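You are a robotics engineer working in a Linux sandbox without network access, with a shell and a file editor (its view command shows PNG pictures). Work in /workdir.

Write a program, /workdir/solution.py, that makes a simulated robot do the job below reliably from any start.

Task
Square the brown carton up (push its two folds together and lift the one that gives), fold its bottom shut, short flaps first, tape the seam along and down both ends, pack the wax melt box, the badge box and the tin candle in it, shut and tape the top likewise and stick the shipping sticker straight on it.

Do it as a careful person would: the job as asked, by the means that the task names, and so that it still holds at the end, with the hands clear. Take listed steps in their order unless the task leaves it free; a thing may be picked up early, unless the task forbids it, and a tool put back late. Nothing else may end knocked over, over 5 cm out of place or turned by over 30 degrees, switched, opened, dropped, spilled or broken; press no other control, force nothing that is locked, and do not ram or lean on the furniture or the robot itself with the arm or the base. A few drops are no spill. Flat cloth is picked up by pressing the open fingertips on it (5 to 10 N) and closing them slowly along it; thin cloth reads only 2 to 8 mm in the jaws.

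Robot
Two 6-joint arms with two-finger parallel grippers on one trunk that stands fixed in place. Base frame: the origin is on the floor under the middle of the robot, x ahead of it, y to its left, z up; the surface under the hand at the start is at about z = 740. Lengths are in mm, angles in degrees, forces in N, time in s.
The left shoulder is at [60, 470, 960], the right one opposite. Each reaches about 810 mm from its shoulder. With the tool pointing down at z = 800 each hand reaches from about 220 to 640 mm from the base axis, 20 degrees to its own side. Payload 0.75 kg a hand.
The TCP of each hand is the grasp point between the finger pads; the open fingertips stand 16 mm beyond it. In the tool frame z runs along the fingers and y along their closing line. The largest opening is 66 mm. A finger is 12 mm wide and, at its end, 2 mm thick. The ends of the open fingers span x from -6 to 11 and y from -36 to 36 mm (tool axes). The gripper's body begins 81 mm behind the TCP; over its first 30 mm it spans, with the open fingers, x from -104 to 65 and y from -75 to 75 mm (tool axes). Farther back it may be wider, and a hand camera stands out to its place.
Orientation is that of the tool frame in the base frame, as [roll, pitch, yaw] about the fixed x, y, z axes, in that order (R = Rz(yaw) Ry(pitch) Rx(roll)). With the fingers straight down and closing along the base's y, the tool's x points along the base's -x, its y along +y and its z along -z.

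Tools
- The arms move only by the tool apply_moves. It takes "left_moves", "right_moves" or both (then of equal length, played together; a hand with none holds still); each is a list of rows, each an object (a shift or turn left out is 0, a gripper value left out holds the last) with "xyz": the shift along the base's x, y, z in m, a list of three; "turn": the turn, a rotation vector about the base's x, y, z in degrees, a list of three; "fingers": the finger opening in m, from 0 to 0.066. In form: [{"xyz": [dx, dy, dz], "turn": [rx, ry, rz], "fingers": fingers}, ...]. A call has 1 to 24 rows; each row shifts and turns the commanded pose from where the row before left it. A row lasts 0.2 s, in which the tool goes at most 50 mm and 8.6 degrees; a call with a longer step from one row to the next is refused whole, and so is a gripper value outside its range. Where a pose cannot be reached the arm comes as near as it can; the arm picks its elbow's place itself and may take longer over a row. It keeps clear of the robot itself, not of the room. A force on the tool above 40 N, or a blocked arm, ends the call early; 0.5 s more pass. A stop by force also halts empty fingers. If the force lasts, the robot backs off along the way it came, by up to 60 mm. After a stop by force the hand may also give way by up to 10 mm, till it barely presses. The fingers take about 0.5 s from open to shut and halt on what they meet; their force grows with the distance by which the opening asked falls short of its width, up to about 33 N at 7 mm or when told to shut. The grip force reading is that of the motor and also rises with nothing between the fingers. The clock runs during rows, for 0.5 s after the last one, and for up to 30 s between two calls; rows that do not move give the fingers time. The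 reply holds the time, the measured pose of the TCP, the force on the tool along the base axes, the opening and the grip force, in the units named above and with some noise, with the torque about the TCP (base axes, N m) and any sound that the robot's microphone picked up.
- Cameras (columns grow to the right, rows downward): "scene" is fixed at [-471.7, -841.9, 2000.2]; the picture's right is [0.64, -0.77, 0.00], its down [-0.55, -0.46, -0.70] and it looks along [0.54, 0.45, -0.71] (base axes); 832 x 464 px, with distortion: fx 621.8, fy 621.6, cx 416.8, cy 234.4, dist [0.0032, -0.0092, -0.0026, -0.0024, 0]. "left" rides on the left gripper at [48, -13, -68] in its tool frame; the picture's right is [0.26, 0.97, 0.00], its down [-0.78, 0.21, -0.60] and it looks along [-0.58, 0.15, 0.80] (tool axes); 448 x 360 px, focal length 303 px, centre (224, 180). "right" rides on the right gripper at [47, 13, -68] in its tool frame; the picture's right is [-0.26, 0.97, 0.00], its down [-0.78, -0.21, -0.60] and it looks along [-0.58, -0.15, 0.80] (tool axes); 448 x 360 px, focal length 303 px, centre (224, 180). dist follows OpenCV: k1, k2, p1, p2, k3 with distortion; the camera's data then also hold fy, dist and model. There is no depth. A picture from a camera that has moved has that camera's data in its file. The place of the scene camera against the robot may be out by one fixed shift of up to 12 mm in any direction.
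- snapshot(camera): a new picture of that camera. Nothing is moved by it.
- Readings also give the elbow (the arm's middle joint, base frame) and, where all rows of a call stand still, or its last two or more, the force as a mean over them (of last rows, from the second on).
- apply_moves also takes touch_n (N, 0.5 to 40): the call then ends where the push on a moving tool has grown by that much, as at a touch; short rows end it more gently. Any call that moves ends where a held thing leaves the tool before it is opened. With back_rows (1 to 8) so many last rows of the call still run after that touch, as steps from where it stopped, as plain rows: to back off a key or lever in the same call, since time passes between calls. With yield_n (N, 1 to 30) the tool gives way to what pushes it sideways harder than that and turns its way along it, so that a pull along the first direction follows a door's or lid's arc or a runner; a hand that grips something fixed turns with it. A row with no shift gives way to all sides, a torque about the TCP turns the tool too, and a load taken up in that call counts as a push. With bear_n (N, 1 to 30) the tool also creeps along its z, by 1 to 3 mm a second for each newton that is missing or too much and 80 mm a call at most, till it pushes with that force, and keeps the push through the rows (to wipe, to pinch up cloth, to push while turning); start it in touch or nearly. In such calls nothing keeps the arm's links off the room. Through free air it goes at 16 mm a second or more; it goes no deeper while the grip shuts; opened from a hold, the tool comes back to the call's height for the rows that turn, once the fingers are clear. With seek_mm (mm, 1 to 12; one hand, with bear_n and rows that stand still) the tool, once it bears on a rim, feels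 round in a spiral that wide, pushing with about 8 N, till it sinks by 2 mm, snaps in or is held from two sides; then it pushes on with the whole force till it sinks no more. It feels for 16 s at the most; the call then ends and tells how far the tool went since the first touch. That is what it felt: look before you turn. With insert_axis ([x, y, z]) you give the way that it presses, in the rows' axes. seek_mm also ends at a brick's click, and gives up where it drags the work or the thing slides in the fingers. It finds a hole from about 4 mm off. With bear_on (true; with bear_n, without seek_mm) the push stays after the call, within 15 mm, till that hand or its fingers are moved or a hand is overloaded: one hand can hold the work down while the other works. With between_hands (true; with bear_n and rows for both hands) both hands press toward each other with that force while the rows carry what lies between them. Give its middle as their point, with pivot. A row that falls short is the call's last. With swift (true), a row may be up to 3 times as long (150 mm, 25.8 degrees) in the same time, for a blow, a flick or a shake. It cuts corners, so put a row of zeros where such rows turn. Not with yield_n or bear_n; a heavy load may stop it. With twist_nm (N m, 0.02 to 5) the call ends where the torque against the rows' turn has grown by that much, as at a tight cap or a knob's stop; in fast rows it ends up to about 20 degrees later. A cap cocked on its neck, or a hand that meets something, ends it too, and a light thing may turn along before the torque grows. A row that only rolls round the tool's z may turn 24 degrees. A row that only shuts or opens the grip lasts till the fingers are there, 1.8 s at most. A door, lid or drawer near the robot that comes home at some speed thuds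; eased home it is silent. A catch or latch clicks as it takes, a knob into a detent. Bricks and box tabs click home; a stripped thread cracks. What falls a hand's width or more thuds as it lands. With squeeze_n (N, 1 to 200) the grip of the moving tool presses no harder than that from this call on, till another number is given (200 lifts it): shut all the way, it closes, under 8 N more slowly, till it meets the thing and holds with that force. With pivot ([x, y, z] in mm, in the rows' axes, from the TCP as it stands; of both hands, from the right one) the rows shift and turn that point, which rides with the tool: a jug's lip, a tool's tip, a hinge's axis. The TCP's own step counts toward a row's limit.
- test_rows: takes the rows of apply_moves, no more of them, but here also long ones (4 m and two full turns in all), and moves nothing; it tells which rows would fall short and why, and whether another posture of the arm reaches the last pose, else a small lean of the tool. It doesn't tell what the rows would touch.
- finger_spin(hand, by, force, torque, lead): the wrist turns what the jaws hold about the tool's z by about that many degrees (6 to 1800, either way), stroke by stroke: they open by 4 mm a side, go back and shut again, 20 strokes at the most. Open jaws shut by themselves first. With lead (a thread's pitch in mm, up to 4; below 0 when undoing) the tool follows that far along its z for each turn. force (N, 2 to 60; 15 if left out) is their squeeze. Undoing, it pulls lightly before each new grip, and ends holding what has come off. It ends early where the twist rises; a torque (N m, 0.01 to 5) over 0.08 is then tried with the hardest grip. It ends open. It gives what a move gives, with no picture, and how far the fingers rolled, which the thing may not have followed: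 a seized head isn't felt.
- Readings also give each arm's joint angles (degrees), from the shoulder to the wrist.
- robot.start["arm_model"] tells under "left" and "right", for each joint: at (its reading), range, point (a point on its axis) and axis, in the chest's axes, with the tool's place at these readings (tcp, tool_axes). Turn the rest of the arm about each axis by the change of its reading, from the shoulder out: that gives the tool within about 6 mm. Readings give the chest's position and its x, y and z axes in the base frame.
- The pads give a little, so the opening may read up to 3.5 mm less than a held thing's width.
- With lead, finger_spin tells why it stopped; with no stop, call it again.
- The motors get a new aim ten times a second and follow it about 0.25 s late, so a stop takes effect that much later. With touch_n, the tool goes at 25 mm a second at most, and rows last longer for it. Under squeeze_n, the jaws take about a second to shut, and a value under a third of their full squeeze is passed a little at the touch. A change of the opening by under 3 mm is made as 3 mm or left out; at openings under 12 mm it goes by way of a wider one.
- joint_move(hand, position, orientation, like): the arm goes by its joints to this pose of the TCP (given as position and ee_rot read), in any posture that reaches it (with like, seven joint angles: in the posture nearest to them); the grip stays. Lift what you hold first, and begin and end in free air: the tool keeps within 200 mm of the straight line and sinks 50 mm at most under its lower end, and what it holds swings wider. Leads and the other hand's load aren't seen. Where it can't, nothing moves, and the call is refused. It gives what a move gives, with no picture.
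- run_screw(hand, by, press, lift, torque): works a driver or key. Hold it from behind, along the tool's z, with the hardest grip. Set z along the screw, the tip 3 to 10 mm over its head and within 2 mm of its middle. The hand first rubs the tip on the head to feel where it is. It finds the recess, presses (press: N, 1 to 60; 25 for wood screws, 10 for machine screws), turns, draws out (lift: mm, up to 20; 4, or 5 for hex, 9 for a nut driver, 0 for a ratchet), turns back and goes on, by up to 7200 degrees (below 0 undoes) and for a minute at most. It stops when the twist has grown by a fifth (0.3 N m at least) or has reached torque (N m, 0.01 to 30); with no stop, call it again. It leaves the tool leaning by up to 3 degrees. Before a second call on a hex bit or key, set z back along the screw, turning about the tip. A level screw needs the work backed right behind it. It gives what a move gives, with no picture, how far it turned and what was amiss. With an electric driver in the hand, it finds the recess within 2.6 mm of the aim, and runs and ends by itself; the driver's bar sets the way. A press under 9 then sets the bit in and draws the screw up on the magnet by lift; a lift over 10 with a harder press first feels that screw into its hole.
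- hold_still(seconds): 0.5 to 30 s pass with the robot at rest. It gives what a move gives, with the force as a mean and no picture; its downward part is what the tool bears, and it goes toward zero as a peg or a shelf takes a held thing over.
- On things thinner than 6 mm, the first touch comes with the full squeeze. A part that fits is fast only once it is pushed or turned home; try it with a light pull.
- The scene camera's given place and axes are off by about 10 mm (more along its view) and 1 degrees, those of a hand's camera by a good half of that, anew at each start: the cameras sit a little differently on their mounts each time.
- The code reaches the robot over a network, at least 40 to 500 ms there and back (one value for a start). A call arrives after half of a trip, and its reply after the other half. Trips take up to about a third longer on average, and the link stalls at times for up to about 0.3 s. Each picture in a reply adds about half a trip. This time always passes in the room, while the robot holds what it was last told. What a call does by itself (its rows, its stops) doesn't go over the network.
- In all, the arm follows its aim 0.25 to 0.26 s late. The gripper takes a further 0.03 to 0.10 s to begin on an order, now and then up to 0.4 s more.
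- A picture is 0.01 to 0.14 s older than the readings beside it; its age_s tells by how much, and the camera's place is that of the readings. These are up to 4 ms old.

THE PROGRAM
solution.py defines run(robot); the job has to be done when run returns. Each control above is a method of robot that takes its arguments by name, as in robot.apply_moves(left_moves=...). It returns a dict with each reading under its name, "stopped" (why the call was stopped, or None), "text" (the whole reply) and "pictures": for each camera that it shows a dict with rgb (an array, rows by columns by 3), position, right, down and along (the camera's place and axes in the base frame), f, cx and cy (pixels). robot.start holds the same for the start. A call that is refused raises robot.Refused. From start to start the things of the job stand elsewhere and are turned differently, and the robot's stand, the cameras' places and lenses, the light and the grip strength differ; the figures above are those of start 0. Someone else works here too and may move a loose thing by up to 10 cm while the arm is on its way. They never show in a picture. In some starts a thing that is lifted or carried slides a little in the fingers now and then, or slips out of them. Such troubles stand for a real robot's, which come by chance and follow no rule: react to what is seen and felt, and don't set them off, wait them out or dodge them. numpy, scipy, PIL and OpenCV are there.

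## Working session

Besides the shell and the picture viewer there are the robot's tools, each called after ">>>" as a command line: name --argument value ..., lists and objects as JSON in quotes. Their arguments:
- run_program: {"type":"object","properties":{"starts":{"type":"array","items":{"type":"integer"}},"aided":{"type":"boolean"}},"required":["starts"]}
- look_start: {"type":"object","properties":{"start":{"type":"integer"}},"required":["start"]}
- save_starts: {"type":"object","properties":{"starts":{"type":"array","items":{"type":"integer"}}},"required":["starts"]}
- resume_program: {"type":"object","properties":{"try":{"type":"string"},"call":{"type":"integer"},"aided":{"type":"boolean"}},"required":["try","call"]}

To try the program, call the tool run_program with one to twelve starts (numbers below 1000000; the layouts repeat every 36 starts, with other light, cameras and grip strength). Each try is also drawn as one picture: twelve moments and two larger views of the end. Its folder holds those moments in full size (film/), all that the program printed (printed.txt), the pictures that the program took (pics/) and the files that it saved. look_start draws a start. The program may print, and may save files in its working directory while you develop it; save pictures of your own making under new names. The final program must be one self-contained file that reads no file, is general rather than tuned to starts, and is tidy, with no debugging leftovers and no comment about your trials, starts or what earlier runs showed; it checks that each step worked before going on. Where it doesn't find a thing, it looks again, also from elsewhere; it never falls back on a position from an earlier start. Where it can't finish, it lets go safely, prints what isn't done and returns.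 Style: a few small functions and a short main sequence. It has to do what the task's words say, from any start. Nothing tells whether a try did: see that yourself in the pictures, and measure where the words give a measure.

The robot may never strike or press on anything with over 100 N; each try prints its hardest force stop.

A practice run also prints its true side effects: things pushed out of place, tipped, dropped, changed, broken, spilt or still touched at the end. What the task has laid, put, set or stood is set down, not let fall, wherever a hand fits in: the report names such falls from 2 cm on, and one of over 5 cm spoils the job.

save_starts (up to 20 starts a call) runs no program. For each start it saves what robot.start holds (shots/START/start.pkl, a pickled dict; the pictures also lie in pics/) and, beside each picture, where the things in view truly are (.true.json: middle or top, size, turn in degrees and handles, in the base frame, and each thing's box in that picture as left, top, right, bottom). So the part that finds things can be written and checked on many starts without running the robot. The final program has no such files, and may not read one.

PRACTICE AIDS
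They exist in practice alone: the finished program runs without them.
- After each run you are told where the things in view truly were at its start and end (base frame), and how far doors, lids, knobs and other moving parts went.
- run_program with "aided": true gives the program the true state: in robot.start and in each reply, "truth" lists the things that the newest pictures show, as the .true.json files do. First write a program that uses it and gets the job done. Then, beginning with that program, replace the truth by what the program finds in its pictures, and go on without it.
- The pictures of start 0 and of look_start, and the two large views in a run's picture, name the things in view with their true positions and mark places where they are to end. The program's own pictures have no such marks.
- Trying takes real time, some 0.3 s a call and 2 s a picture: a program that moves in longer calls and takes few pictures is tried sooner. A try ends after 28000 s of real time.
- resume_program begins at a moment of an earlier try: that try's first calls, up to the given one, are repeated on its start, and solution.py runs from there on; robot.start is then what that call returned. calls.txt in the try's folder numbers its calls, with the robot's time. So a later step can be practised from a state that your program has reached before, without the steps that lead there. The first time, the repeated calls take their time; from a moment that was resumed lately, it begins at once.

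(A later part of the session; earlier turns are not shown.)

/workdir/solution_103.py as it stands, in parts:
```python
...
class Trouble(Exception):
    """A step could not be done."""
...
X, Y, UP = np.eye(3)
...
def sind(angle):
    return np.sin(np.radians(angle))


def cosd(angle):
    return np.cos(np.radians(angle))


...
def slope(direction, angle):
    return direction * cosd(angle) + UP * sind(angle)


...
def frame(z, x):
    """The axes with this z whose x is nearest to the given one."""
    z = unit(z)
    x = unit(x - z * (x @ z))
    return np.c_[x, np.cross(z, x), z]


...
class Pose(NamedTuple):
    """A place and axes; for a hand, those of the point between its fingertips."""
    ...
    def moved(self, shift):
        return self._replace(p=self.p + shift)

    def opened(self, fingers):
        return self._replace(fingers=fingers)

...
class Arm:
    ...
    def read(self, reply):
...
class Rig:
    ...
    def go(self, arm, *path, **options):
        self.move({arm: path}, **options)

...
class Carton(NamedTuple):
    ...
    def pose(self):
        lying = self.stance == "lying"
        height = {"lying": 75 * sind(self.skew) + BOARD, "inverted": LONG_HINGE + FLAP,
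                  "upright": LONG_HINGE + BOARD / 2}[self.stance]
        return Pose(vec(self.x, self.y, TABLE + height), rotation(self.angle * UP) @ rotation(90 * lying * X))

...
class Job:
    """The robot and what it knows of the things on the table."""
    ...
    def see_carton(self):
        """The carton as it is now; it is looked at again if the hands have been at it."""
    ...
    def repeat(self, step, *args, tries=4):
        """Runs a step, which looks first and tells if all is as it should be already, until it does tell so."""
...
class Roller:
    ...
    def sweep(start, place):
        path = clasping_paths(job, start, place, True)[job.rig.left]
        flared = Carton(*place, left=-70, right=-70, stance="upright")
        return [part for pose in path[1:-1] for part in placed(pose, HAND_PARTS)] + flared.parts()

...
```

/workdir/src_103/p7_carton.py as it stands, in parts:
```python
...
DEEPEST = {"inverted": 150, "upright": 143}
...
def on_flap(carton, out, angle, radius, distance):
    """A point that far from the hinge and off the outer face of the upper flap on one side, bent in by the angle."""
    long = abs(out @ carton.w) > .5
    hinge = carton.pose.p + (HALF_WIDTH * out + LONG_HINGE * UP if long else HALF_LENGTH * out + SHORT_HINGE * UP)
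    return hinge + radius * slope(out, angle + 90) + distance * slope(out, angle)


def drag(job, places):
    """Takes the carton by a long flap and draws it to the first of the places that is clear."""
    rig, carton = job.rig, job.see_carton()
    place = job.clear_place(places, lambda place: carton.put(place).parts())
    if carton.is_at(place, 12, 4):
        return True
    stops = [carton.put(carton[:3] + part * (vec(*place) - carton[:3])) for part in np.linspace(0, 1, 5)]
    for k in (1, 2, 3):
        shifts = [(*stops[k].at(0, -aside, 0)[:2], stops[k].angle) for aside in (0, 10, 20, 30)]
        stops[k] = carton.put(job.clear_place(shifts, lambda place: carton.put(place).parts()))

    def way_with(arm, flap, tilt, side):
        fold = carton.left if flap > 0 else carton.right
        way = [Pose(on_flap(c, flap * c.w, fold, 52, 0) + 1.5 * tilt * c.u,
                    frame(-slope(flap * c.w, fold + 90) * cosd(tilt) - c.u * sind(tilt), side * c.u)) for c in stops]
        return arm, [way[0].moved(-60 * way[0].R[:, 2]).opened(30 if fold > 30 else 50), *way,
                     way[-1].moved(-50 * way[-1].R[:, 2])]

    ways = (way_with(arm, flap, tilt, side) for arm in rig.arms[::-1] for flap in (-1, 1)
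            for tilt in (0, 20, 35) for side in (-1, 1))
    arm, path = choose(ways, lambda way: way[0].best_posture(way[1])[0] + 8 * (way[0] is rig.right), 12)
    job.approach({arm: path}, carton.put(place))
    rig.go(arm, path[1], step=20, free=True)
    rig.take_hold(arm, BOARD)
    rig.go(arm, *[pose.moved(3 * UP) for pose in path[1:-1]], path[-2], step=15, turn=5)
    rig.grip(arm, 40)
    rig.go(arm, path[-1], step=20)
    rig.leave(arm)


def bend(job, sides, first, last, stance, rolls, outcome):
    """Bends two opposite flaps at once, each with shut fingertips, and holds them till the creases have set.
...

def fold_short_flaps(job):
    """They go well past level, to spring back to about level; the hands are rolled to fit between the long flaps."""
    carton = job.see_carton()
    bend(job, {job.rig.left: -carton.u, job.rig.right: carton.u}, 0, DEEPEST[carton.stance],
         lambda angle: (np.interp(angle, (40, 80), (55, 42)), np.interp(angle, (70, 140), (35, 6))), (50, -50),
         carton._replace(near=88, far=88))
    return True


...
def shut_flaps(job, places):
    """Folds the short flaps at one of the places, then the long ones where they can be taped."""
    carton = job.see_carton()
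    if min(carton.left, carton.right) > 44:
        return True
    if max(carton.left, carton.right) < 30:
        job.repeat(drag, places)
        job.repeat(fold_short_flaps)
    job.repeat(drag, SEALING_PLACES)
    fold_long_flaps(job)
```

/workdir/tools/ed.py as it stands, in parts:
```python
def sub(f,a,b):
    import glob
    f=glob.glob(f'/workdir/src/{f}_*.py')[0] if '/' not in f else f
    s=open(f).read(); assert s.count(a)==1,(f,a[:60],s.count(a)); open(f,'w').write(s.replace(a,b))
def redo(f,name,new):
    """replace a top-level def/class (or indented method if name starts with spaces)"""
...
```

```bash
cd /workdir && cat > /tmp/e.py <<'E'
exec(open('/workdir/tools/ed.py').read())
sub('p7','''    """Takes the carton by a long flap and draws it to the first of the places that is clear."""
''','''    """Takes the carton by a long flap and draws it to the first of the places that is clear.

    As long as no folded flap braces it, the table would shear it, so it is carried; the held flap then gives a little.
    """
''')
sub('p7','''
    def way_with(arm, flap, tilt, side):
        fold = carton.left if flap > 0 else carton.right
        way = [Pose(on_flap(c, flap * c.w, fold, 52, 0) + 1.5 * tilt * c.u,
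                    frame(-slope(flap * c.w, fold + 90) * cosd(tilt) - c.u * sind(tilt), side * c.u)) for c in stops]
        return arm, [way[0].moved(-60 * way[0].R[:, 2]).opened(30 if fold > 30 else 50), *way,
                     way[-1].moved(-50 * way[-1].R[:, 2])]
''','''    lift, give = (20, 7) if carton.stance == "inverted" and not short_flaps_down(carton) else (3, 0)

    def way_with(arm, flap, tilt, side):
        def pinch(c, fold):
            return Pose(on_flap(c, flap * c.w, fold, 52, 0) + 1.5 * tilt * c.u,
                        frame(-slope(flap * c.w, fold + 90) * cosd(tilt) - c.u * sind(tilt), side * c.u))

        fold = carton.left if flap > 0 else carton.right
        first, *way = pinch(carton, fold), *[pinch(stop, fold - give) for stop in stops]
        return arm, [first.moved(-60 * first.R[:, 2]).opened(30 if fold > 30 else 50), first,
                     *[pose.moved(lift * UP) for pose in way], way[-1], way[-1].moved(-50 * way[-1].R[:, 2])]
''')
sub('p7','''    rig.go(arm, *[pose.moved(3 * UP) for pose in path[1:-1]], path[-2], step=15, turn=5)
''','''    rig.go(arm, *path[2:-2], step=15, turn=5)
    rig.go(arm, path[-2], step=5)
''')
sub('p7','''def drag(job, places):''','''def short_flaps_down(carton):
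    return max(carton.near, carton.far) > 22


def drag(job, places):''')
redo('p7','fold_short_flaps','''
def fold_short_flaps(job, places):
    """They go well past level, to spring back to about level; the hands are rolled to fit between the long flaps."""
    job.repeat(drag, places)
    carton = job.carton
    if carton.stance == "inverted" and abs(carton.skew - 90) > 15:
        raise Trouble("the carton has gone out of square")
    bend(job, {job.rig.left: -carton.u, job.rig.right: carton.u}, 0, DEEPEST[carton.stance],
         lambda angle: (np.interp(angle, (40, 80), (55, 42)), np.interp(angle, (70, 140), (35, 6))), (50, -50),
         carton._replace(near=88, far=88))
    return short_flaps_down(job.see_carton())
''')
sub('p7','''        job.repeat(drag, places)
        job.repeat(fold_short_flaps)
''','''        job.repeat(fold_short_flaps, places, tries=2)
''')
E
python3 /tmp/e.py && diff src_103/p7_carton.py src/p7_carton.py | wc -l
cat > tools/x16.py <<'E'

_cp=Job.clear_place
def _clear(s,places,sweep):
    if len(places)==7 and sweep.__name__=='hanging': places=places[5:]
    return _cp(s,places,sweep)
Job.clear_place=_clear
E
cat tools/mockall | head -20; tools/mockall 2>&1 | grep -E 'FAIL|ease -|rror' | head; tools/bd last=shut_bottom x=x16
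```

```text
53
#!/bin/bash
cd /workdir; (python3 tools/mock.py "$@" $(seq 0 17) > /tmp/m1.txt 2>&1 &  python3 tools/mock.py "$@" $(seq 18 35) > /tmp/m2.txt 2>&1; wait); cat /tmp/m1.txt /tmp/m2.txt | grep -v '^[0-9]* [0-9]*s$' | tr -s ' ' | tr -d '.'
```

>>> run_program --starts '[1016,1052,1088,1013,1018,1021]' --aided true

```text
start 1016: the program ran to its end; ended at 454 s after 293 calls; force stops 0; side effects: none; picture: runs/104_start1016/film.png
truly, at the start (base frame, mm): brown carton middle [281.0, -246.0, 742.0], turned -84.0 degrees; wax melt box middle [231.0, -18.0, 756.0], turned -91.0 degrees; brown carton inside top [237.0, -250.0, 818.0], turned -84.0 degrees; badge box middle [350.0, 1.0, 754.0], turned -128.0 degrees; tin candle middle [363.0, 107.0, 758.0], turned -67.0 degrees; shipping sticker middle [471.0, -11.0, 815.0], turned -96.0 degrees; brown carton back wall middle [298.0, -395.0, 751.0], turned to 178.0 degrees (shut 90.0, open 0.0); brown carton back top flap middle [386.0, -385.0, 751.0], turned to 0.0 degrees (shut 90.0, open 0.0); brown carton left wall middle [278.0, -216.0, 748.0], turned to 2.0 degrees (shut 90.0, open 0.0); brown carton front top flap middle [370.0, -236.0, 742.0], turned to 0.0 degrees (shut 90.0, open 0.0); brown carton left top flap middle [362.0, -206.0, 748.0], turned to 0.0 degrees (shut 90.0, open 0.0); brown carton back bottom flap middle [209.0, -404.0, 751.0], turned to 0.0 degrees (shut 90.0, open 0.0); brown carton front bottom flap middle [193.0, -255.0, 742.0], turned to 0.0 degrees (shut 90.0, open 0.0); brown carton left bottom flap middle [194.0, -225.0, 748.0], turned to 0.0 degrees (shut 90.0, open 0.0); label feeder middle [497.0, -14.0, 777.0], turned -96.0 degrees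; red tape gun middle [334.0, -598.0, 769.0], turned 23.0 degrees
truly, at the end (base frame, mm): brown carton middle [363.0, -247.0, 866.0], turned -1.0 degrees; wax melt box middle [267.0, 182.0, 756.0], turned -91.0 degrees; badge box middle [437.0, 257.0, 754.0], turned 134.0 degrees; tin candle middle [370.0, 187.0, 758.0], turned 111.0 degrees; shipping sticker middle [471.0, -11.0, 815.0], turned -96.0 degrees; brown carton front bottom flap middle [363.0, -218.0, 941.0], turned to 51.2 degrees (shut 90.0, open 0.0); brown carton left bottom flap middle [299.0, -170.0, 914.0], turned to 89.3 degrees (shut 90.0, open 0.0); brown carton right bottom flap middle [437.0, -171.0, 914.0], turned to 89.5 degrees (shut 90.0, open 0.0); brown carton back bottom flap middle [372.0, -125.0, 940.0], turned to 53.2 degrees (shut 90.0, open 0.0); brown carton left wall middle [261.0, -168.0, 866.0], turned to 87.4 degrees (shut 90.0, open 0.0); brown carton front top flap middle [363.0, -246.0, 778.0], turned to 1.3 degrees (shut 90.0, open 0.0); brown carton right wall middle [475.0, -173.0, 866.0], turned to 87.4 degrees (shut 90.0, open 0.0); brown carton back wall middle [373.0, -94.0, 866.0], turned to 92.6 degrees (shut 90.0, open 0.0); brown carton left top flap middle [261.0, -168.0, 782.0], turned to 0.0 degrees (shut 90.0, open 0.0); brown carton right top flap middle [475.0, -174.0, 782.0], turned to -0.0 degrees (shut 90.0, open 0.0); brown carton back top flap middle [373.0, -94.0, 778.0], turned to -0.1 degrees (shut 90.0, open 0.0)
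truly, parts that move: brown carton back wall turns from 90 (shut) to 0 (open) degrees: 178 at the start, 46.5 to 178 on the way, 92.6 at the end; brown carton back top flap turns from 90 (shut) to 0 (open) degrees: 0 at the start, -1.5 to 1.2 on the way, -0.1 at the end; brown carton left wall turns from 90 (shut) to 0 (open) degrees: 2 at the start, 2 to 133.5 on the way, 87.4 at the end; brown carton front top flap turns from 90 (shut) to 0 (open) degrees: 0 at the start, -0.5 to 2.9 on the way, 1.3 at the end; brown carton left top flap turns from 90 (shut) to 0 (open) degrees: 0 at the start, 0 to 0 on the way, 0 at the end; brown carton back bottom flap turns from 90 (shut) to 0 (open) degrees: 0 at the start, -13.8 to 90.3 on the way, 53.2 at the end; brown carton front bottom flap turns from 90 (shut) to 0 (open) degrees: 0 at the start, -2.3 to 87.3 on the way, 51.2 at the end; brown carton left bottom flap turns from 90 (shut) to 0 (open) degrees: 0 at the start, 0 to 145.1 on the way, 89.3 at the end

start 1052: the program ran to its end; ended at 518 s after 298 calls; force stops 0; side effects: none; picture: runs/104_start1052/film.png
truly, at the start (base frame, mm): brown carton middle [281.0, -246.0, 742.0], turned -84.0 degrees; wax melt box middle [231.0, -18.0, 756.0], turned -91.0 degrees; brown carton inside top [237.0, -250.0, 818.0], turned -84.0 degrees; badge box middle [350.0, 1.0, 754.0], turned -128.0 degrees; tin candle middle [363.0, 107.0, 758.0], turned -67.0 degrees; shipping sticker middle [471.0, -11.0, 815.0], turned -96.0 degrees; brown carton left wall middle [278.0, -216.0, 748.0], turned to 2.0 degrees (shut 90.0, open 0.0); label feeder middle [497.0, -14.0, 777.0], turned -96.0 degrees; brown carton left top flap middle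 [362.0, -206.0, 748.0], turned to 0.0 degrees (shut 90.0, open 0.0); brown carton back top flap middle [386.0, -385.0, 751.0], turned to 0.0 degrees (shut 90.0, open 0.0); brown carton left bottom flap middle [194.0, -225.0, 748.0], turned to 0.0 degrees (shut 90.0, open 0.0); brown carton front top flap middle [370.0, -236.0, 742.0], turned to 0.0 degrees (shut 90.0, open 0.0); brown carton back wall middle [298.0, -395.0, 751.0], turned to 178.0 degrees (shut 90.0, open 0.0); brown carton front bottom flap middle [193.0, -255.0, 742.0], turned to 0.0 degrees (shut 90.0, open 0.0); red tape gun middle [334.0, -598.0, 769.0], turned 23.0 degrees; leaflet middle [685.0, -360.0, 873.0], turned -100.0 degrees
truly, at the end (base frame, mm): brown carton middle [362.0, -250.0, 866.0], turned -3.0 degrees; wax melt box middle [267.0, 254.0, 756.0], turned -180.0 degrees; badge box middle [441.0, 255.0, 754.0], turned 135.0 degrees; tin candle middle [372.0, 185.0, 758.0], turned 101.0 degrees; shipping sticker middle [471.0, -11.0, 815.0], turned -96.0 degrees; brown carton front bottom flap middle [363.0, -221.0, 941.0], turned to 50.6 degrees (shut 90.0, open 0.0); brown carton left bottom flap middle [300.0, -172.0, 913.0], turned to 90.0 degrees (shut 90.0, open 0.0); brown carton right bottom flap middle [438.0, -176.0, 913.0], turned to 90.0 degrees (shut 90.0, open 0.0); brown carton back bottom flap middle [375.0, -128.0, 940.0], turned to 53.2 degrees (shut 90.0, open 0.0); brown carton left wall middle [262.0, -168.0, 866.0], turned to 87.4 degrees (shut 90.0, open 0.0); brown carton right wall middle [476.0, -180.0, 866.0], turned to 87.4 degrees (shut 90.0, open 0.0); brown carton front top flap middle [362.0, -250.0, 778.0], turned to 1.5 degrees (shut 90.0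, open 0.0); brown carton back wall middle [376.0, -98.0, 866.0], turned to 92.6 degrees (shut 90.0, open 0.0); brown carton left top flap middle [262.0, -168.0, 782.0], turned to 0.0 degrees (shut 90.0, open 0.0); brown carton right top flap middle [476.0, -180.0, 782.0], turned to -0.0 degrees (shut 90.0, open 0.0); label feeder middle [497.0, -14.0, 777.0], turned -96.0 degrees
truly, parts that move: brown carton left wall turns from 90 (shut) to 0 (open) degrees: 2 at the start, 2 to 133.2 on the way, 87.4 at the end; brown carton left top flap turns from 90 (shut) to 0 (open) degrees: 0 at the start, 0 to 0 on the way, 0 at the end; brown carton back top flap turns from 90 (shut) to 0 (open) degrees: 0 at the start, -0.6 to 1.3 on the way, 0.6 at the end; brown carton left bottom flap turns from 90 (shut) to 0 (open) degrees: 0 at the start, 0 to 145.2 on the way, 90 at the end; brown carton front top flap turns from 90 (shut) to 0 (open) degrees: 0 at the start, 0 to 2.7 on the way, 1.5 at the end; brown carton back wall turns from 90 (shut) to 0 (open) degrees: 178 at the start, 46.8 to 178 on the way, 92.6 at the end; brown carton front bottom flap turns from 90 (shut) to 0 (open) degrees: 0 at the start, -2.9 to 86.3 on the way, 50.6 at the end; brown carton back bottom flap turns from 90 (shut) to 0 (open) degrees: 0 at the start, -15.9 to 90.3 on the way, 53.2 at the end

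start 1088: the program ran to its end; ended at 499 s after 296 calls; force stops 0; side effects: none; picture: runs/104_start1088/film.png
truly, at the start (base frame, mm): brown carton middle [281.0, -246.0, 742.0], turned -84.0 degrees; wax melt box middle [231.0, -18.0, 756.0], turned -91.0 degrees; brown carton inside top [237.0, -250.0, 818.0], turned -84.0 degrees; badge box middle [350.0, 1.0, 754.0], turned -128.0 degrees; tin candle middle [363.0, 107.0, 758.0], turned -67.0 degrees; shipping sticker middle [471.0, -11.0, 815.0], turned -96.0 degrees; label feeder middle [497.0, -14.0, 777.0], turned -96.0 degrees; brown carton left wall middle [278.0, -216.0, 748.0], turned to 2.0 degrees (shut 90.0, open 0.0); brown carton left top flap middle [362.0, -206.0, 748.0], turned to 0.0 degrees (shut 90.0, open 0.0); brown carton back top flap middle [386.0, -385.0, 751.0], turned to 0.0 degrees (shut 90.0, open 0.0); brown carton left bottom flap middle [194.0, -225.0, 748.0], turned to 0.0 degrees (shut 90.0, open 0.0); brown carton back wall middle [298.0, -395.0, 751.0], turned to 178.0 degrees (shut 90.0, open 0.0); brown carton right top flap middle [385.0, -415.0, 744.0], turned to -0.0 degrees (shut 90.0, open 0.0); brown carton right wall middle [301.0, -425.0, 744.0], turned to 2.0 degrees (shut 90.0, open 0.0); brown carton front top flap middle [370.0, -236.0, 742.0], turned to 0.0 degrees (shut 90.0, open 0.0); red tape gun middle [334.0, -598.0, 769.0], turned 23.0 degrees
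truly, at the end (base frame, mm): brown carton middle [359.0, -248.0, 866.0], turned -2.0 degrees; wax melt box middle [267.0, 190.0, 756.0], turned -90.0 degrees; badge box middle [436.0, 263.0, 754.0], turned 135.0 degrees; tin candle middle [369.0, 187.0, 758.0], turned 85.0 degrees; shipping sticker middle [471.0, -11.0, 815.0], turned -96.0 degrees; brown carton front bottom flap middle [360.0, -219.0, 942.0], turned to 50.3 degrees (shut 90.0, open 0.0); brown carton left bottom flap middle [296.0, -171.0, 913.0], turned to 90.0 degrees (shut 90.0, open 0.0); brown carton right bottom flap middle [433.0, -173.0, 913.0], turned to 90.0 degrees (shut 90.0, open 0.0); brown carton back bottom flap middle [369.0, -126.0, 940.0], turned to 53.2 degrees (shut 90.0, open 0.0); brown carton left wall middle [258.0, -168.0, 866.0], turned to 87.4 degrees (shut 90.0, open 0.0); brown carton right wall middle [471.0, -175.0, 866.0], turned to 87.4 degrees (shut 90.0, open 0.0); brown carton front top flap middle [359.0, -248.0, 778.0], turned to 0.5 degrees (shut 90.0, open 0.0); brown carton back wall middle [370.0, -95.0, 866.0], turned to 92.6 degrees (shut 90.0, open 0.0); brown carton left top flap middle [258.0, -168.0, 782.0], turned to 0.0 degrees (shut 90.0, open 0.0); brown carton right top flap middle [471.0, -176.0, 782.0], turned to -0.0 degrees (shut 90.0, open 0.0); label feeder middle [497.0, -14.0, 777.0], turned -96.0 degrees
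truly, parts that move: brown carton left wall turns from 90 (shut) to 0 (open) degrees: 2 at the start, 2 to 134.2 on the way, 87.4 at the end; brown carton left top flap turns from 90 (shut) to 0 (open) degrees: 0 at the start, 0 to 0 on the way, 0 at the end; brown carton back top flap turns from 90 (shut) to 0 (open) degrees: 0 at the start, -1.3 to 1.1 on the way, 1.1 at the end; brown carton left bottom flap turns from 90 (shut) to 0 (open) degrees: 0 at the start, 0 to 144.5 on the way, 90 at the end; brown carton back wall turns from 90 (shut) to 0 (open) degrees: 178 at the start, 45.8 to 178 on the way, 92.6 at the end; brown carton right top flap turns from 90 (shut) to 0 (open) degrees: -0 at the start, -0 to -0 on the way, -0 at the end; brown carton right wall turns from 90 (shut) to 0 (open) degrees: 2 at the start, 2 to 134.2 on the way, 87.4 at the end; brown carton front top flap turns from 90 (shut) to 0 (open) degrees: 0 at the start, -0.2 to 2.6 on the way, 0.5 at the end

start 1013: the program ran to its end; ended at 439 s after 262 calls; force stops 0; side effects: none; picture: runs/104_start1013/film.png
truly, at the start (base frame, mm): brown carton middle [419.0, -155.0, 742.0], turned -90.0 degrees; wax melt box middle [436.0, 33.0, 756.0], turned 10.0 degrees; brown carton inside top [374.0, -155.0, 818.0], turned -90.0 degrees; badge box middle [295.0, 203.0, 754.0], turned 1.0 degrees; tin candle middle [408.0, 215.0, 758.0], turned -115.0 degrees; shipping sticker middle [504.0, 140.0, 815.0], turned -90.0 degrees; brown carton left bottom flap middle [334.0, -125.0, 748.0], turned to 0.0 degrees (shut 90.0, open 0.0); label feeder middle [530.0, 140.0, 777.0], turned -90.0 degrees; brown carton front bottom flap middle [330.0, -155.0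, 742.0], turned to 0.0 degrees (shut 90.0, open 0.0); brown carton left wall middle [419.0, -125.0, 748.0], turned to 2.0 degrees (shut 90.0, open 0.0); brown carton back bottom flap middle [330.0, -305.0, 751.0], turned to 0.0 degrees (shut 90.0, open 0.0); brown carton right bottom flap middle [334.0, -335.0, 744.0], turned to -0.0 degrees (shut 90.0, open 0.0); brown carton left top flap middle [504.0, -125.0, 748.0], turned to 0.0 degrees (shut 90.0, open 0.0); brown carton back wall middle [419.0, -305.0, 751.0], turned to 178.0 degrees (shut 90.0, open 0.0); brown carton front top flap middle [508.0, -155.0, 742.0], turned to 0.0 degrees (shut 90.0, open 0.0); brown carton right wall middle [419.0, -335.0, 744.0], turned to 2.0 degrees (shut 90.0, open 0.0)
truly, at the end (base frame, mm): brown carton middle [368.0, -182.0, 866.0], turned -1.0 degrees; wax melt box middle [304.0, 295.0, 756.0], turned 0.0 degrees; badge box middle [295.0, 203.0, 754.0], turned 1.0 degrees; tin candle middle [408.0, 215.0, 758.0], turned -115.0 degrees; shipping sticker middle [504.0, 140.0, 815.0], turned -90.0 degrees; brown carton front bottom flap middle [369.0, -152.0, 940.0], turned to 52.3 degrees (shut 90.0, open 0.0); brown carton back bottom flap middle [376.0, -59.0, 941.0], turned to 52.1 degrees (shut 90.0, open 0.0); brown carton left bottom flap middle [304.0, -106.0, 913.0], turned to 89.7 degrees (shut 90.0, open 0.0); brown carton right bottom flap middle [441.0, -105.0, 914.0], turned to 89.6 degrees (shut 90.0, open 0.0); brown carton back wall middle [377.0, -29.0, 866.0], turned to 92.6 degrees (shut 90.0, open 0.0); brown carton left wall middle [266.0, -104.0, 866.0], turned to 87.4 degrees (shut 90.0, open 0.0); brown carton front top flap middle [368.0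, -182.0, 778.0], turned to 0.0 degrees (shut 90.0, open 0.0); brown carton right wall middle [479.0, -106.0, 866.0], turned to 87.4 degrees (shut 90.0, open 0.0); label feeder middle [530.0, 140.0, 777.0], turned -90.0 degrees; brown carton back top flap middle [377.0, -29.0, 778.0], turned to 0.7 degrees (shut 90.0, open 0.0); brown carton left top flap middle [266.0, -104.0, 782.0], turned to 0.0 degrees (shut 90.0, open 0.0)
truly, parts that move: brown carton left bottom flap turns from 90 (shut) to 0 (open) degrees: 0 at the start, 0 to 144.7 on the way, 89.7 at the end; brown carton front bottom flap turns from 90 (shut) to 0 (open) degrees: 0 at the start, -2.9 to 89 on the way, 52.3 at the end; brown carton left wall turns from 90 (shut) to 0 (open) degrees: 2 at the start, 2 to 133.9 on the way, 87.4 at the end; brown carton back bottom flap turns from 90 (shut) to 0 (open) degrees: 0 at the start, -13.4 to 88.7 on the way, 52.1 at the end; brown carton right bottom flap turns from 90 (shut) to 0 (open) degrees: -0 at the start, -0 to 146.4 on the way, 89.6 at the end; brown carton left top flap turns from 90 (shut) to 0 (open) degrees: 0 at the start, 0 to 0 on the way, 0 at the end; brown carton back wall turns from 90 (shut) to 0 (open) degrees: 178 at the start, 46.1 to 178 on the way, 92.6 at the end; brown carton front top flap turns from 90 (shut) to 0 (open) degrees: 0 at the start, -0.6 to 2.2 on the way, 0 at the end

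start 1018: the program ran to its end; ended at 417 s after 260 calls; force stops 0; side effects: none; picture: runs/104_start1018/film.png
truly, at the start (base frame, mm): brown carton middle [311.0, -70.0, 742.0], turned -83.0 degrees; wax melt box middle [373.0, 304.0, 756.0], turned -124.0 degrees; brown carton inside top [266.0, -75.0, 818.0], turned -83.0 degrees; badge box middle [290.0, 162.0, 754.0], turned 60.0 degrees; tin candle middle [398.0, 138.0, 758.0], turned -4.0 degrees; shipping sticker middle [553.0, 149.0, 815.0], turned -91.0 degrees; brown carton left wall middle [307.0, -40.0, 748.0], turned to 2.0 degrees (shut 90.0, open 0.0); brown carton left bottom flap middle [223.0, -50.0, 748.0], turned to 0.0 degrees (shut 90.0, open 0.0); brown carton front bottom flap middle [222.0, -81.0, 742.0], turned to 0.0 degrees (shut 90.0, open 0.0); brown carton left top flap middle [391.0, -29.0, 748.0], turned to 0.0 degrees (shut 90.0, open 0.0); label feeder middle [579.0, 148.0, 777.0], turned -91.0 degrees; brown carton front top flap middle [399.0, -58.0, 742.0], turned to 0.0 degrees (shut 90.0, open 0.0); brown carton back wall middle [329.0, -218.0, 751.0], turned to 178.0 degrees (shut 90.0, open 0.0); brown carton back bottom flap middle [241.0, -229.0, 751.0], turned to 0.0 degrees (shut 90.0, open 0.0); brown carton back top flap middle [418.0, -207.0, 751.0], turned to 0.0 degrees (shut 90.0, open 0.0)
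truly, at the end (base frame, mm): brown carton middle [372.0, -182.0, 866.0], turned -1.0 degrees; wax melt box middle [373.0, 304.0, 756.0], turned -124.0 degrees; badge box middle [290.0, 162.0, 754.0], turned 60.0 degrees; tin candle middle [408.0, 189.0, 758.0], turned 135.0 degrees; shipping sticker middle [553.0, 149.0, 815.0], turned -91.0 degrees; brown carton front bottom flap middle [373.0, -152.0, 941.0], turned to 52.0 degrees (shut 90.0, open 0.0); brown carton back bottom flap middle [382.0, -59.0, 940.0], turned to 53.2 degrees (shut 90.0, open 0.0); brown carton left bottom flap middle [308.0, -105.0, 914.0], turned to 89.4 degrees (shut 90.0, open 0.0); brown carton back wall middle [382.0, -29.0, 866.0], turned to 92.6 degrees (shut 90.0, open 0.0); brown carton left wall middle [270.0, -103.0, 866.0], turned to 87.4 degrees (shut 90.0, open 0.0); brown carton front top flap middle [372.0, -181.0, 778.0], turned to 1.8 degrees (shut 90.0, open 0.0); brown carton right wall middle [484.0, -108.0, 866.0], turned to 87.4 degrees (shut 90.0, open 0.0); brown carton back top flap middle [382.0, -29.0, 778.0], turned to -0.3 degrees (shut 90.0, open 0.0); label feeder middle [579.0, 148.0, 777.0], turned -91.0 degrees; brown carton left top flap middle [270.0, -103.0, 782.0], turned to -0.0 degrees (shut 90.0, open 0.0); red tape gun middle [418.0, -641.0, 769.0], turned 6.0 degrees
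truly, parts that move: brown carton left wall turns from 90 (shut) to 0 (open) degrees: 2 at the start, 2 to 134.5 on the way, 87.4 at the end; brown carton left bottom flap turns from 90 (shut) to 0 (open) degrees: 0 at the start, 0 to 144.6 on the way, 89.4 at the end; brown carton front bottom flap turns from 90 (shut) to 0 (open) degrees: 0 at the start, -3.5 to 88.5 on the way, 52 at the end; brown carton left top flap turns from 90 (shut) to 0 (open) degrees: 0 at the start, 0 to 0 on the way, -0 at the end; brown carton front top flap turns from 90 (shut) to 0 (open) degrees: 0 at the start, 0 to 2 on the way, 1.8 at the end; brown carton back wall turns from 90 (shut) to 0 (open) degrees: 178 at the start, 45.5 to 178 on the way, 92.6 at the end; brown carton back bottom flap turns from 90 (shut) to 0 (open) degrees: 0 at the start, -12.6 to 90.3 on the way, 53.2 at the end; brown carton back top flap turns from 90 (shut) to 0 (open) degrees: 0 at the start, -0.6 to 0.4 on the way, -0.3 at the end

start 1021: the program ran to its end; ended at 558 s after 334 calls; force stops 0; side effects: none; picture: runs/104_start1021/film.png
truly, at the start (base frame, mm): brown carton middle [367.0, -212.0, 742.0], turned -113.0 degrees; wax melt box middle [371.0, -26.0, 756.0], turned -81.0 degrees; brown carton inside top [326.0, -195.0, 818.0], turned -113.0 degrees; badge box middle [269.0, 108.0, 754.0], turned 114.0 degrees; tin candle middle [261.0, -5.0, 758.0], turned -42.0 degrees; shipping sticker middle [510.0, 2.0, 815.0], turned -88.0 degrees; brown carton back top flap middle [392.0, -384.0, 751.0], turned to 0.0 degrees (shut 90.0, open 0.0); brown carton right top flap middle [377.0, -411.0, 744.0], turned to -0.0 degrees (shut 90.0, open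 0.0); brown carton back wall middle [310.0, -350.0, 751.0], turned to 178.0 degrees (shut 90.0, open 0.0); brown carton right wall middle [298.0, -378.0, 744.0], turned to 2.0 degrees (shut 90.0, open 0.0); brown carton front top flap middle [449.0, -246.0, 742.0], turned to 0.0 degrees (shut 90.0, open 0.0); brown carton left top flap middle [457.0, -217.0, 748.0], turned to 0.0 degrees (shut 90.0, open 0.0); red tape gun middle [443.0, -577.0, 769.0], turned 20.0 degrees; brown carton left wall middle [379.0, -184.0, 748.0], turned to 2.0 degrees (shut 90.0, open 0.0); brown carton back bottom flap middle [228.0, -316.0, 751.0], turned to 0.0 degrees (shut 90.0, open 0.0); brown carton right bottom flap middle [220.0, -346.0, 744.0], turned to -0.0 degrees (shut 90.0, open 0.0)
truly, at the end (base frame, mm): brown carton middle [371.0, -241.0, 866.0], turned -1.0 degrees; wax melt box middle [440.0, 256.0, 756.0], turned -44.0 degrees; badge box middle [265.0, 187.0, 754.0], turned -180.0 degrees; tin candle middle [367.0, 189.0, 758.0], turned 137.0 degrees; shipping sticker middle [510.0, 2.0, 815.0], turned -88.0 degrees; brown carton front bottom flap middle [372.0, -211.0, 941.0], turned to 51.2 degrees (shut 90.0, open 0.0); brown carton left bottom flap middle [307.0, -164.0, 913.0], turned to 89.9 degrees (shut 90.0, open 0.0); brown carton right bottom flap middle [445.0, -164.0, 913.0], turned to 90.0 degrees (shut 90.0, open 0.0); brown carton back bottom flap middle [380.0, -118.0, 940.0], turned to 53.2 degrees (shut 90.0, open 0.0); brown carton left wall middle [269.0, -162.0, 866.0], turned to 87.4 degrees (shut 90.0, open 0.0); brown carton front top flap middle [371.0, -240.0, 778.0], turned to 1.9 degrees (shut 90.0, open 0.0); brown carton right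 wall middle [483.0, -166.0, 866.0], turned to 87.4 degrees (shut 90.0, open 0.0); brown carton back wall middle [381.0, -88.0, 866.0], turned to 92.6 degrees (shut 90.0, open 0.0); brown carton left top flap middle [269.0, -162.0, 782.0], turned to 0.0 degrees (shut 90.0, open 0.0); brown carton right top flap middle [483.0, -167.0, 782.0], turned to -0.0 degrees (shut 90.0, open 0.0); label feeder middle [536.0, 4.0, 777.0], turned -88.0 degrees
truly, parts that move: brown carton back top flap turns from 90 (shut) to 0 (open) degrees: 0 at the start, -1.4 to 1 on the way, 0 at the end; brown carton right top flap turns from 90 (shut) to 0 (open) degrees: -0 at the start, -0 to -0 on the way, -0 at the end; brown carton back wall turns from 90 (shut) to 0 (open) degrees: 178 at the start, 46.8 to 178 on the way, 92.6 at the end; brown carton right wall turns from 90 (shut) to 0 (open) degrees: 2 at the start, 2 to 133.2 on the way, 87.4 at the end; brown carton front top flap turns from 90 (shut) to 0 (open) degrees: 0 at the start, 0 to 3.3 on the way, 1.9 at the end; brown carton left top flap turns from 90 (shut) to 0 (open) degrees: 0 at the start, 0 to 0 on the way, 0 at the end; brown carton left wall turns from 90 (shut) to 0 (open) degrees: 2 at the start, 2 to 133.2 on the way, 87.4 at the end; brown carton back bottom flap turns from 90 (shut) to 0 (open) degrees: 0 at the start, -7.6 to 90.3 on the way, 53.2 at the end
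```

```bash
cd /workdir && cp solution_103.py solution.py; for d in runs/104_*; do echo $d; grep -E "see_carton inverted|TROUBLE|EXCEPT" $d/log.txt | cut -c1-175; done; grep -A14 -m1 "drag r" runs/104_start1016/log.txt | cut -c1-150
```

```text
runs/104_start1013
  ## [173] see_carton inverted 310.3 -163.8 -64.0 89.4 flaps 1 1 -1 4 q 1.06 (1s) | true 310.5 -160.0 866.3 az -64.2 uz 0.00 vz -1.00 th 90 ft=1 fb=0 rt=0 rb=0 bt=0 bb=-2 lt=0
  ## [189] see_carton inverted 351.0 -122.3 -61.3 88.8 flaps 0 1 -1 1 q 0.97 (1s) | true 351.0 -118.5 866.3 az -61.3 uz -0.00 vz -1.00 th 89 ft=1 fb=-1 rt=0 rb=0 bt=1 bb=-2 lt
  ## [220] see_carton inverted 350.9 -122.7 -61.0 88.6 flaps -2 88 -2 88 q 0.96 (1s) | true 351.5 -119.0 866.3 az -60.6 uz 0.00 vz -1.00 th 89 ft=1 fb=-1 rt=0 rb=89 bt=0 bb=-2
  ## [236] see_carton inverted 370.6 -110.4 -0.6 87.3 flaps -1 88 -1 88 q 0.98 (1s) | true 371.0 -105.0 866.3 az -0.5 uz -0.00 vz -1.00 th 87 ft=-1 fb=-2 rt=0 rb=89 bt=1 bb=-2
  ## [262] see_carton inverted 371.9 -110.0 -0.6 87.8 flaps 54 88 52 88 q 0.96 (1s) | true 372.5 -105.4 866.3 az -0.7 uz -0.00 vz -1.00 th 87 ft=0 fb=52 rt=0 rb=90 bt=1 bb=52 
runs/104_start1016
  ## [204] see_carton inverted 314.8 -165.2 -62.8 91.2 flaps -3 2 1 8 q 0.88 (1s) | true 309.7 -164.0 866.3 az -62.6 uz 0.00 vz -1.00 th 90 ft=1 fb=0 rt=0 rb=0 bt=0 bb=-2 lb=0
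  ## [220] see_carton inverted 349.0 -117.0 -62.0 89.2 flaps -4 2 1 7 q 0.95 (1s) | true 346.0 -116.2 866.3 az -62.1 uz 0.00 vz -1.00 th 89 ft=0 fb=-1 rt=0 rb=0 bb=-2 lt=0 lb=
  ## [251] see_carton inverted 348.9 -115.3 -62.0 88.3 flaps -1 88 -1 88 q 0.91 (1s) | true 346.5 -115.8 866.3 az -61.8 uz -0.00 vz -1.00 th 89 ft=0 fb=-1 rt=0 rb=88 bb=-2 lt=
  ## [267] see_carton inverted 368.5 -169.8 -0.8 87.8 flaps 2 88 -1 88 q 0.86 (1s) | true 365.5 -168.5 866.3 az -1.4 uz -0.00 vz -1.00 th 87 ft=0 fb=-1 rt=0 rb=88 bb=-2 lt=0 l
  ## [293] see_carton inverted 370.8 -171.1 -1.0 87.8 flaps 51 88 55 88 q 0.89 (1s) | true 368.0 -170.7 866.3 az -1.4 uz 0.00 vz -1.00 th 87 ft=1 fb=51 rt=0 rb=90 bt=0 bb=53 l
runs/104_start1018
  ## [171] see_carton inverted 305.3 -163.9 -63.7 88.7 flaps -1 -2 -3 1 q 0.96 (1s) | true 305.3 -160.5 866.3 az -63.3 uz 0.00 vz -1.00 th 91 ft=1 fb=0 rt=0 rb=0 bt=0 bb=-2 lb
  ## [187] see_carton inverted 353.9 -119.5 -62.5 88.9 flaps -2 -4 -2 -1 q 0.98 (1s) | true 354.5 -115.3 866.3 az -62.3 uz 0.00 vz -1.00 th 90 ft=0 fb=-2 rt=0 rb=0 bb=-2 lt=0 
  ## [218] see_carton inverted 353.2 -119.2 -62.3 89.1 flaps -3 88 -2 88 q 0.91 (1s) | true 353.0 -114.7 866.3 az -62.1 uz -0.00 vz -1.00 th 90 ft=1 fb=-2 rt=0 rb=89 bb=-2 lt=
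  ## [234] see_carton inverted 374.9 -107.8 -1.4 88.4 flaps -4 88 -2 88 q 0.95 (1s) | true 374.5 -103.5 866.3 az -1.3 uz -0.00 vz -1.00 th 88 ft=1 fb=-1 rb=89 bt=0 bb=-2 lt=0 
  ## [260] see_carton inverted 377.3 -108.7 -1.7 87.4 flaps 51 88 53 88 q 0.91 (1s) | true 377.0 -105.5 866.3 az -1.3 uz -0.00 vz -1.00 th 87 ft=2 fb=52 rb=90 bt=0 bb=53 lt=0 
runs/104_start1021
  ## [245] see_carton inverted 314.8 -166.3 -61.4 89.6 flaps 1 -3 5 -1 q 0.82 (1s) | true 312.8 -161.5 866.3 az -61.1 uz -0.00 vz -1.00 th 89 ft=1 fb=0 rt=0 rb=0 bt=0 bb=-1 lt
  ## [261] see_carton inverted 354.5 -118.1 -63.0 89.1 flaps -2 -3 4 6 q 0.89 (1s) | true 353.5 -114.8 866.3 az -63.0 uz -0.00 vz -1.00 th 89 ft=1 fb=-1 rt=0 rb=0 bt=1 bb=-1 l
  ## [292] see_carton inverted 353.3 -115.2 -62.8 88.4 flaps 0 88 -2 88 q 0.83 (1s) | true 353.2 -114.4 866.3 az -63.0 uz 0.00 vz -1.00 th 89 ft=1 fb=-1 rt=0 rb=89 bt=1 bb=-1 
  ## [308] see_carton inverted 375.8 -164.4 1.0 84.6 flaps -1 88 -2 88 q 0.88 (1s) | true 374.0 -160.8 866.3 az -2.0 uz 0.00 vz -1.00 th 87 ft=1 fb=0 rt=0 rb=88 bt=1 bb=-1 lt=
  ## [334] see_carton inverted 376.4 -166.3 -0.9 87.3 flaps 51 88 55 88 q 0.90 (1s) | true 376.0 -164.4 866.3 az -1.2 uz -0.00 vz -1.00 th 87 ft=2 fb=51 rt=0 rb=90 bb=53 lt=0 
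runs/104_start1052
  ## [209] see_carton inverted 319.7 -163.3 -59.7 87.1 flaps 1 4 -5 -4 q 0.85 (1s) | true 319.5 -158.7 866.3 az -59.9 uz -0.00 vz -1.00 th 90 ft=1 fb=0 rt=0 rb=0 bb=-4 lt=0 lb
  ## [225] see_carton inverted 336.2 -126.2 -61.7 88.1 flaps -2 2 -1 -2 q 0.89 (1s) | true 335.0 -123.5 866.3 az -62.0 uz 0.00 vz -1.00 th 89 ft=1 fb=-1 rt=0 rb=0 bb=-4 lt=0 l
  ## [256] see_carton inverted 337.2 -128.8 -61.5 88.4 flaps -2 88 -2 88 q 0.92 (1s) | true 336.8 -125.8 866.3 az -61.6 uz 0.00 vz -1.00 th 89 ft=1 fb=-1 rt=0 rb=88 bb=-4 lt=0
  ## [272] see_carton inverted 364.8 -172.9 -2.0 90.6 flaps -1 88 0 88 q 0.95 (1s) | true 363.5 -168.0 866.3 az -1.0 uz 0.00 vz -1.00 th 89 ft=1 fb=-1 rt=0 rb=88 bt=1 bb=-4 lt
  ## [298] see_carton inverted 368.1 -176.7 -3.2 88.1 flaps 52 88 54 88 q 0.92 (1s) | true 369.0 -174.0 866.3 az -3.0 uz 0.00 vz -1.00 th 87 ft=2 fb=51 rt=0 rb=90 bb=53 lt=0 l
runs/104_start1088
  ## [207] see_carton inverted 310.9 -164.0 -62.4 91.5 flaps -2 4 5 12 q 0.84 (1s) | true 306.2 -161.8 866.3 az -62.3 uz 0.00 vz -1.00 th 90 ft=1 fb=0 rt=0 rb=0 bt=0 bb=-2 lt=
  ## [223] see_carton inverted 351.1 -119.2 -62.4 91.3 flaps -4 2 5 8 q 0.87 (1s) | true 347.1 -115.5 866.3 az -62.0 uz 0.00 vz -1.00 th 90 ft=0 fb=-2 rt=0 rb=0 bb=-1 lt=0 lb=
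  ## [254] see_carton inverted 352.2 -120.3 -62.7 89.8 flaps -2 88 4 88 q 0.75 (1s) | true 348.7 -117.0 866.3 az -61.8 uz -0.00 vz -1.00 th 90 ft=0 fb=-2 rt=0 rb=89 bb=-1 lt=0
  ## [270] see_carton inverted 367.7 -172.9 -0.5 88.2 flaps -5 88 10 88 q 0.80 (1s) | true 364.2 -169.9 866.3 az -1.9 uz -0.00 vz -1.00 th 88 ft=0 fb=-1 rt=0 rb=89 bt=1 bb=-1 
  ## [296] see_carton inverted 365.0 -177.7 -1.0 86.9 flaps 51 88 54 88 q 0.80 (1s) | true 364.5 -171.7 866.3 az -1.9 uz 0.00 vz -1.00 th 87 ft=0 fb=50 rt=0 rb=90 bb=53 lt=0 l
[209] drag r 245.2 -201.2 970.0 e 0.9 0.3 1.0 F -1 1 1 P 0 0 0  op 50.0 q 59 -6 110 -6 73 122
[210] take_hold r 246.6 -202.8 967.1 e 2.4 -1.2 -1.9 F 0 0 8 P 0 0 0  op 2.5 q 58 -6 111 -6 72 121
[211] drag r 266.7 -163.4 984.7 e -2.6 -3.2 -3.5 F -1 -3 -3 P 0 0 0  op 2.3 q 61 -2 104 -9 70 124
[212] drag r 268.5 -163.0 966.1 e -0.8 -2.8 -2.1 F 1 -1 0 P 0 0 0  op 2.3 q 61 -1 107 -10 67 125
[213] drag r 268.7 -162.9 965.1 e -0.7 -2.6 -3.1 F 0 -2 1 P 0 0 0  op 40.3 q 61 -1 107 -10 66 124
[214] drag r 259.8 -166.9 1018.2 e -1.9 -2.7 0.7 F 0 0 -2 P 0 0 0  op 40.3 q 62 -4 100 -10 76 124
[215] leave r 355.9 -396.1 1025.4 e -4.1 3.9 -4.6 F -3 -1 -2 P 0 0 0  op 65.9 q 14 -17 111 -2 76 76
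[216] jump l 345 192 1076 q 37 -11 101 14 65 -78
[218] jump r 339 -354 1068 q -10 -35 138 60 63 136
  ## [220] see_carton inverted 349.0 -117.0 -62.0 89.2 flaps -4 2 1 7 q 0.95 (1s) | true 346.0 -116.2 866.3 az -62.1 uz 0.00 vz -1.00 th 89 ft=0 fb=-1
[221] jump l 340 219 1030 q 33 -17 119 21 49 96
[222] jump r 359 -401 1031 q -5 0 100 25 100 108
[223] enter l 284.3 0.9 1035.1 e -2.3 0.6 -2.9 F -2 4 0 P 0 0 0  op 65.9 q 65 7 90 -3 48 140
[223] enter r 411.5 -234.7 1037.8 e 0.1 -0.5 -0.2 F -3 -1 1 P 0 0 0  op 65.9 q 19 14 80 30 93 130
[227] bend l 286.8 -1.1 970.0 e 0.2 -1.3 2.0 F 0 0 0 P 0 0 0  op 0.0 q 65 10 99 -4 35 142
```

```bash
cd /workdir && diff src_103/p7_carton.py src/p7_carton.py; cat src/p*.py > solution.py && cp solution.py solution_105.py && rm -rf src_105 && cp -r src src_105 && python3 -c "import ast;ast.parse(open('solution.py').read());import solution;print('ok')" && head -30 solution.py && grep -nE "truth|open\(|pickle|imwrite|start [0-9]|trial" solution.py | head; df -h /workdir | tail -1
```

```text
179a180,183
> def short_flaps_down(carton):
>     return max(carton.near, carton.far) > 22
> 
> 
181c185,188
<     """Takes the carton by a long flap and draws it to the first of the places that is clear."""
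---
>     """Takes the carton by a long flap and draws it to the first of the places that is clear.
> 
>     As long as no folded flap braces it, the table would shear it, so it is carried; the held flap then gives a little.
>     """
189a197
>     lift, give = (20, 7) if carton.stance == "inverted" and not short_flaps_down(carton) else (3, 0)
191a200,203
>         def pinch(c, fold):
>             return Pose(on_flap(c, flap * c.w, fold, 52, 0) + 1.5 * tilt * c.u,
>                         frame(-slope(flap * c.w, fold + 90) * cosd(tilt) - c.u * sind(tilt), side * c.u))
> 
193,196c205,207
<         way = [Pose(on_flap(c, flap * c.w, fold, 52, 0) + 1.5 * tilt * c.u,
<                     frame(-slope(flap * c.w, fold + 90) * cosd(tilt) - c.u * sind(tilt), side * c.u)) for c in stops]
<         return arm, [way[0].moved(-60 * way[0].R[:, 2]).opened(30 if fold > 30 else 50), *way,
<                      way[-1].moved(-50 * way[-1].R[:, 2])]
---
>         first, *way = pinch(carton, fold), *[pinch(stop, fold - give) for stop in stops]
>         return arm, [first.moved(-60 * first.R[:, 2]).opened(30 if fold > 30 else 50), first,
>                      *[pose.moved(lift * UP) for pose in way], way[-1], way[-1].moved(-50 * way[-1].R[:, 2])]
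204c215,216
<     rig.go(arm, *[pose.moved(3 * UP) for pose in path[1:-1]], path[-2], step=15, turn=5)
---
>     rig.go(arm, *path[2:-2], step=15, turn=5)
>     rig.go(arm, path[-2], step=5)
249c261
< def fold_short_flaps(job):
---
> def fold_short_flaps(job, places):
251c263,266
<     carton = job.see_carton()
---
>     job.repeat(drag, places)
>     carton = job.carton
>     if carton.stance == "inverted" and abs(carton.skew - 90) > 15:
>         raise Trouble("the carton has gone out of square")
255c270
<     return True
---
>     return short_flaps_down(job.see_carton())
270,271c285
<         job.repeat(drag, places)
<         job.repeat(fold_short_flaps)
---
>         job.repeat(fold_short_flaps, places, tries=2)
ok
"""Erects, packs, tapes and labels the brown carton with two arms.

Lengths are in mm, angles in degrees and forces in N, all in the base frame.
"""
import itertools
from contextlib import suppress
from functools import lru_cache
from typing import NamedTuple

import cv2
import numpy as np
from scipy.ndimage import binary_fill_holes, map_coordinates
from scipy.optimize import least_squares
from scipy.sparse import coo_matrix
from scipy.sparse.csgraph import connected_components
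from scipy.spatial import cKDTree
from scipy.spatial.transform import Rotation


class Trouble(Exception):
    """A step could not be done."""


# ---------------------------------------------------------------- geometry

def vec(*values):
    return np.array(values, float)


X, Y, UP = np.eye(3)
/dev/vda        252G   13G   69G  16% /
```

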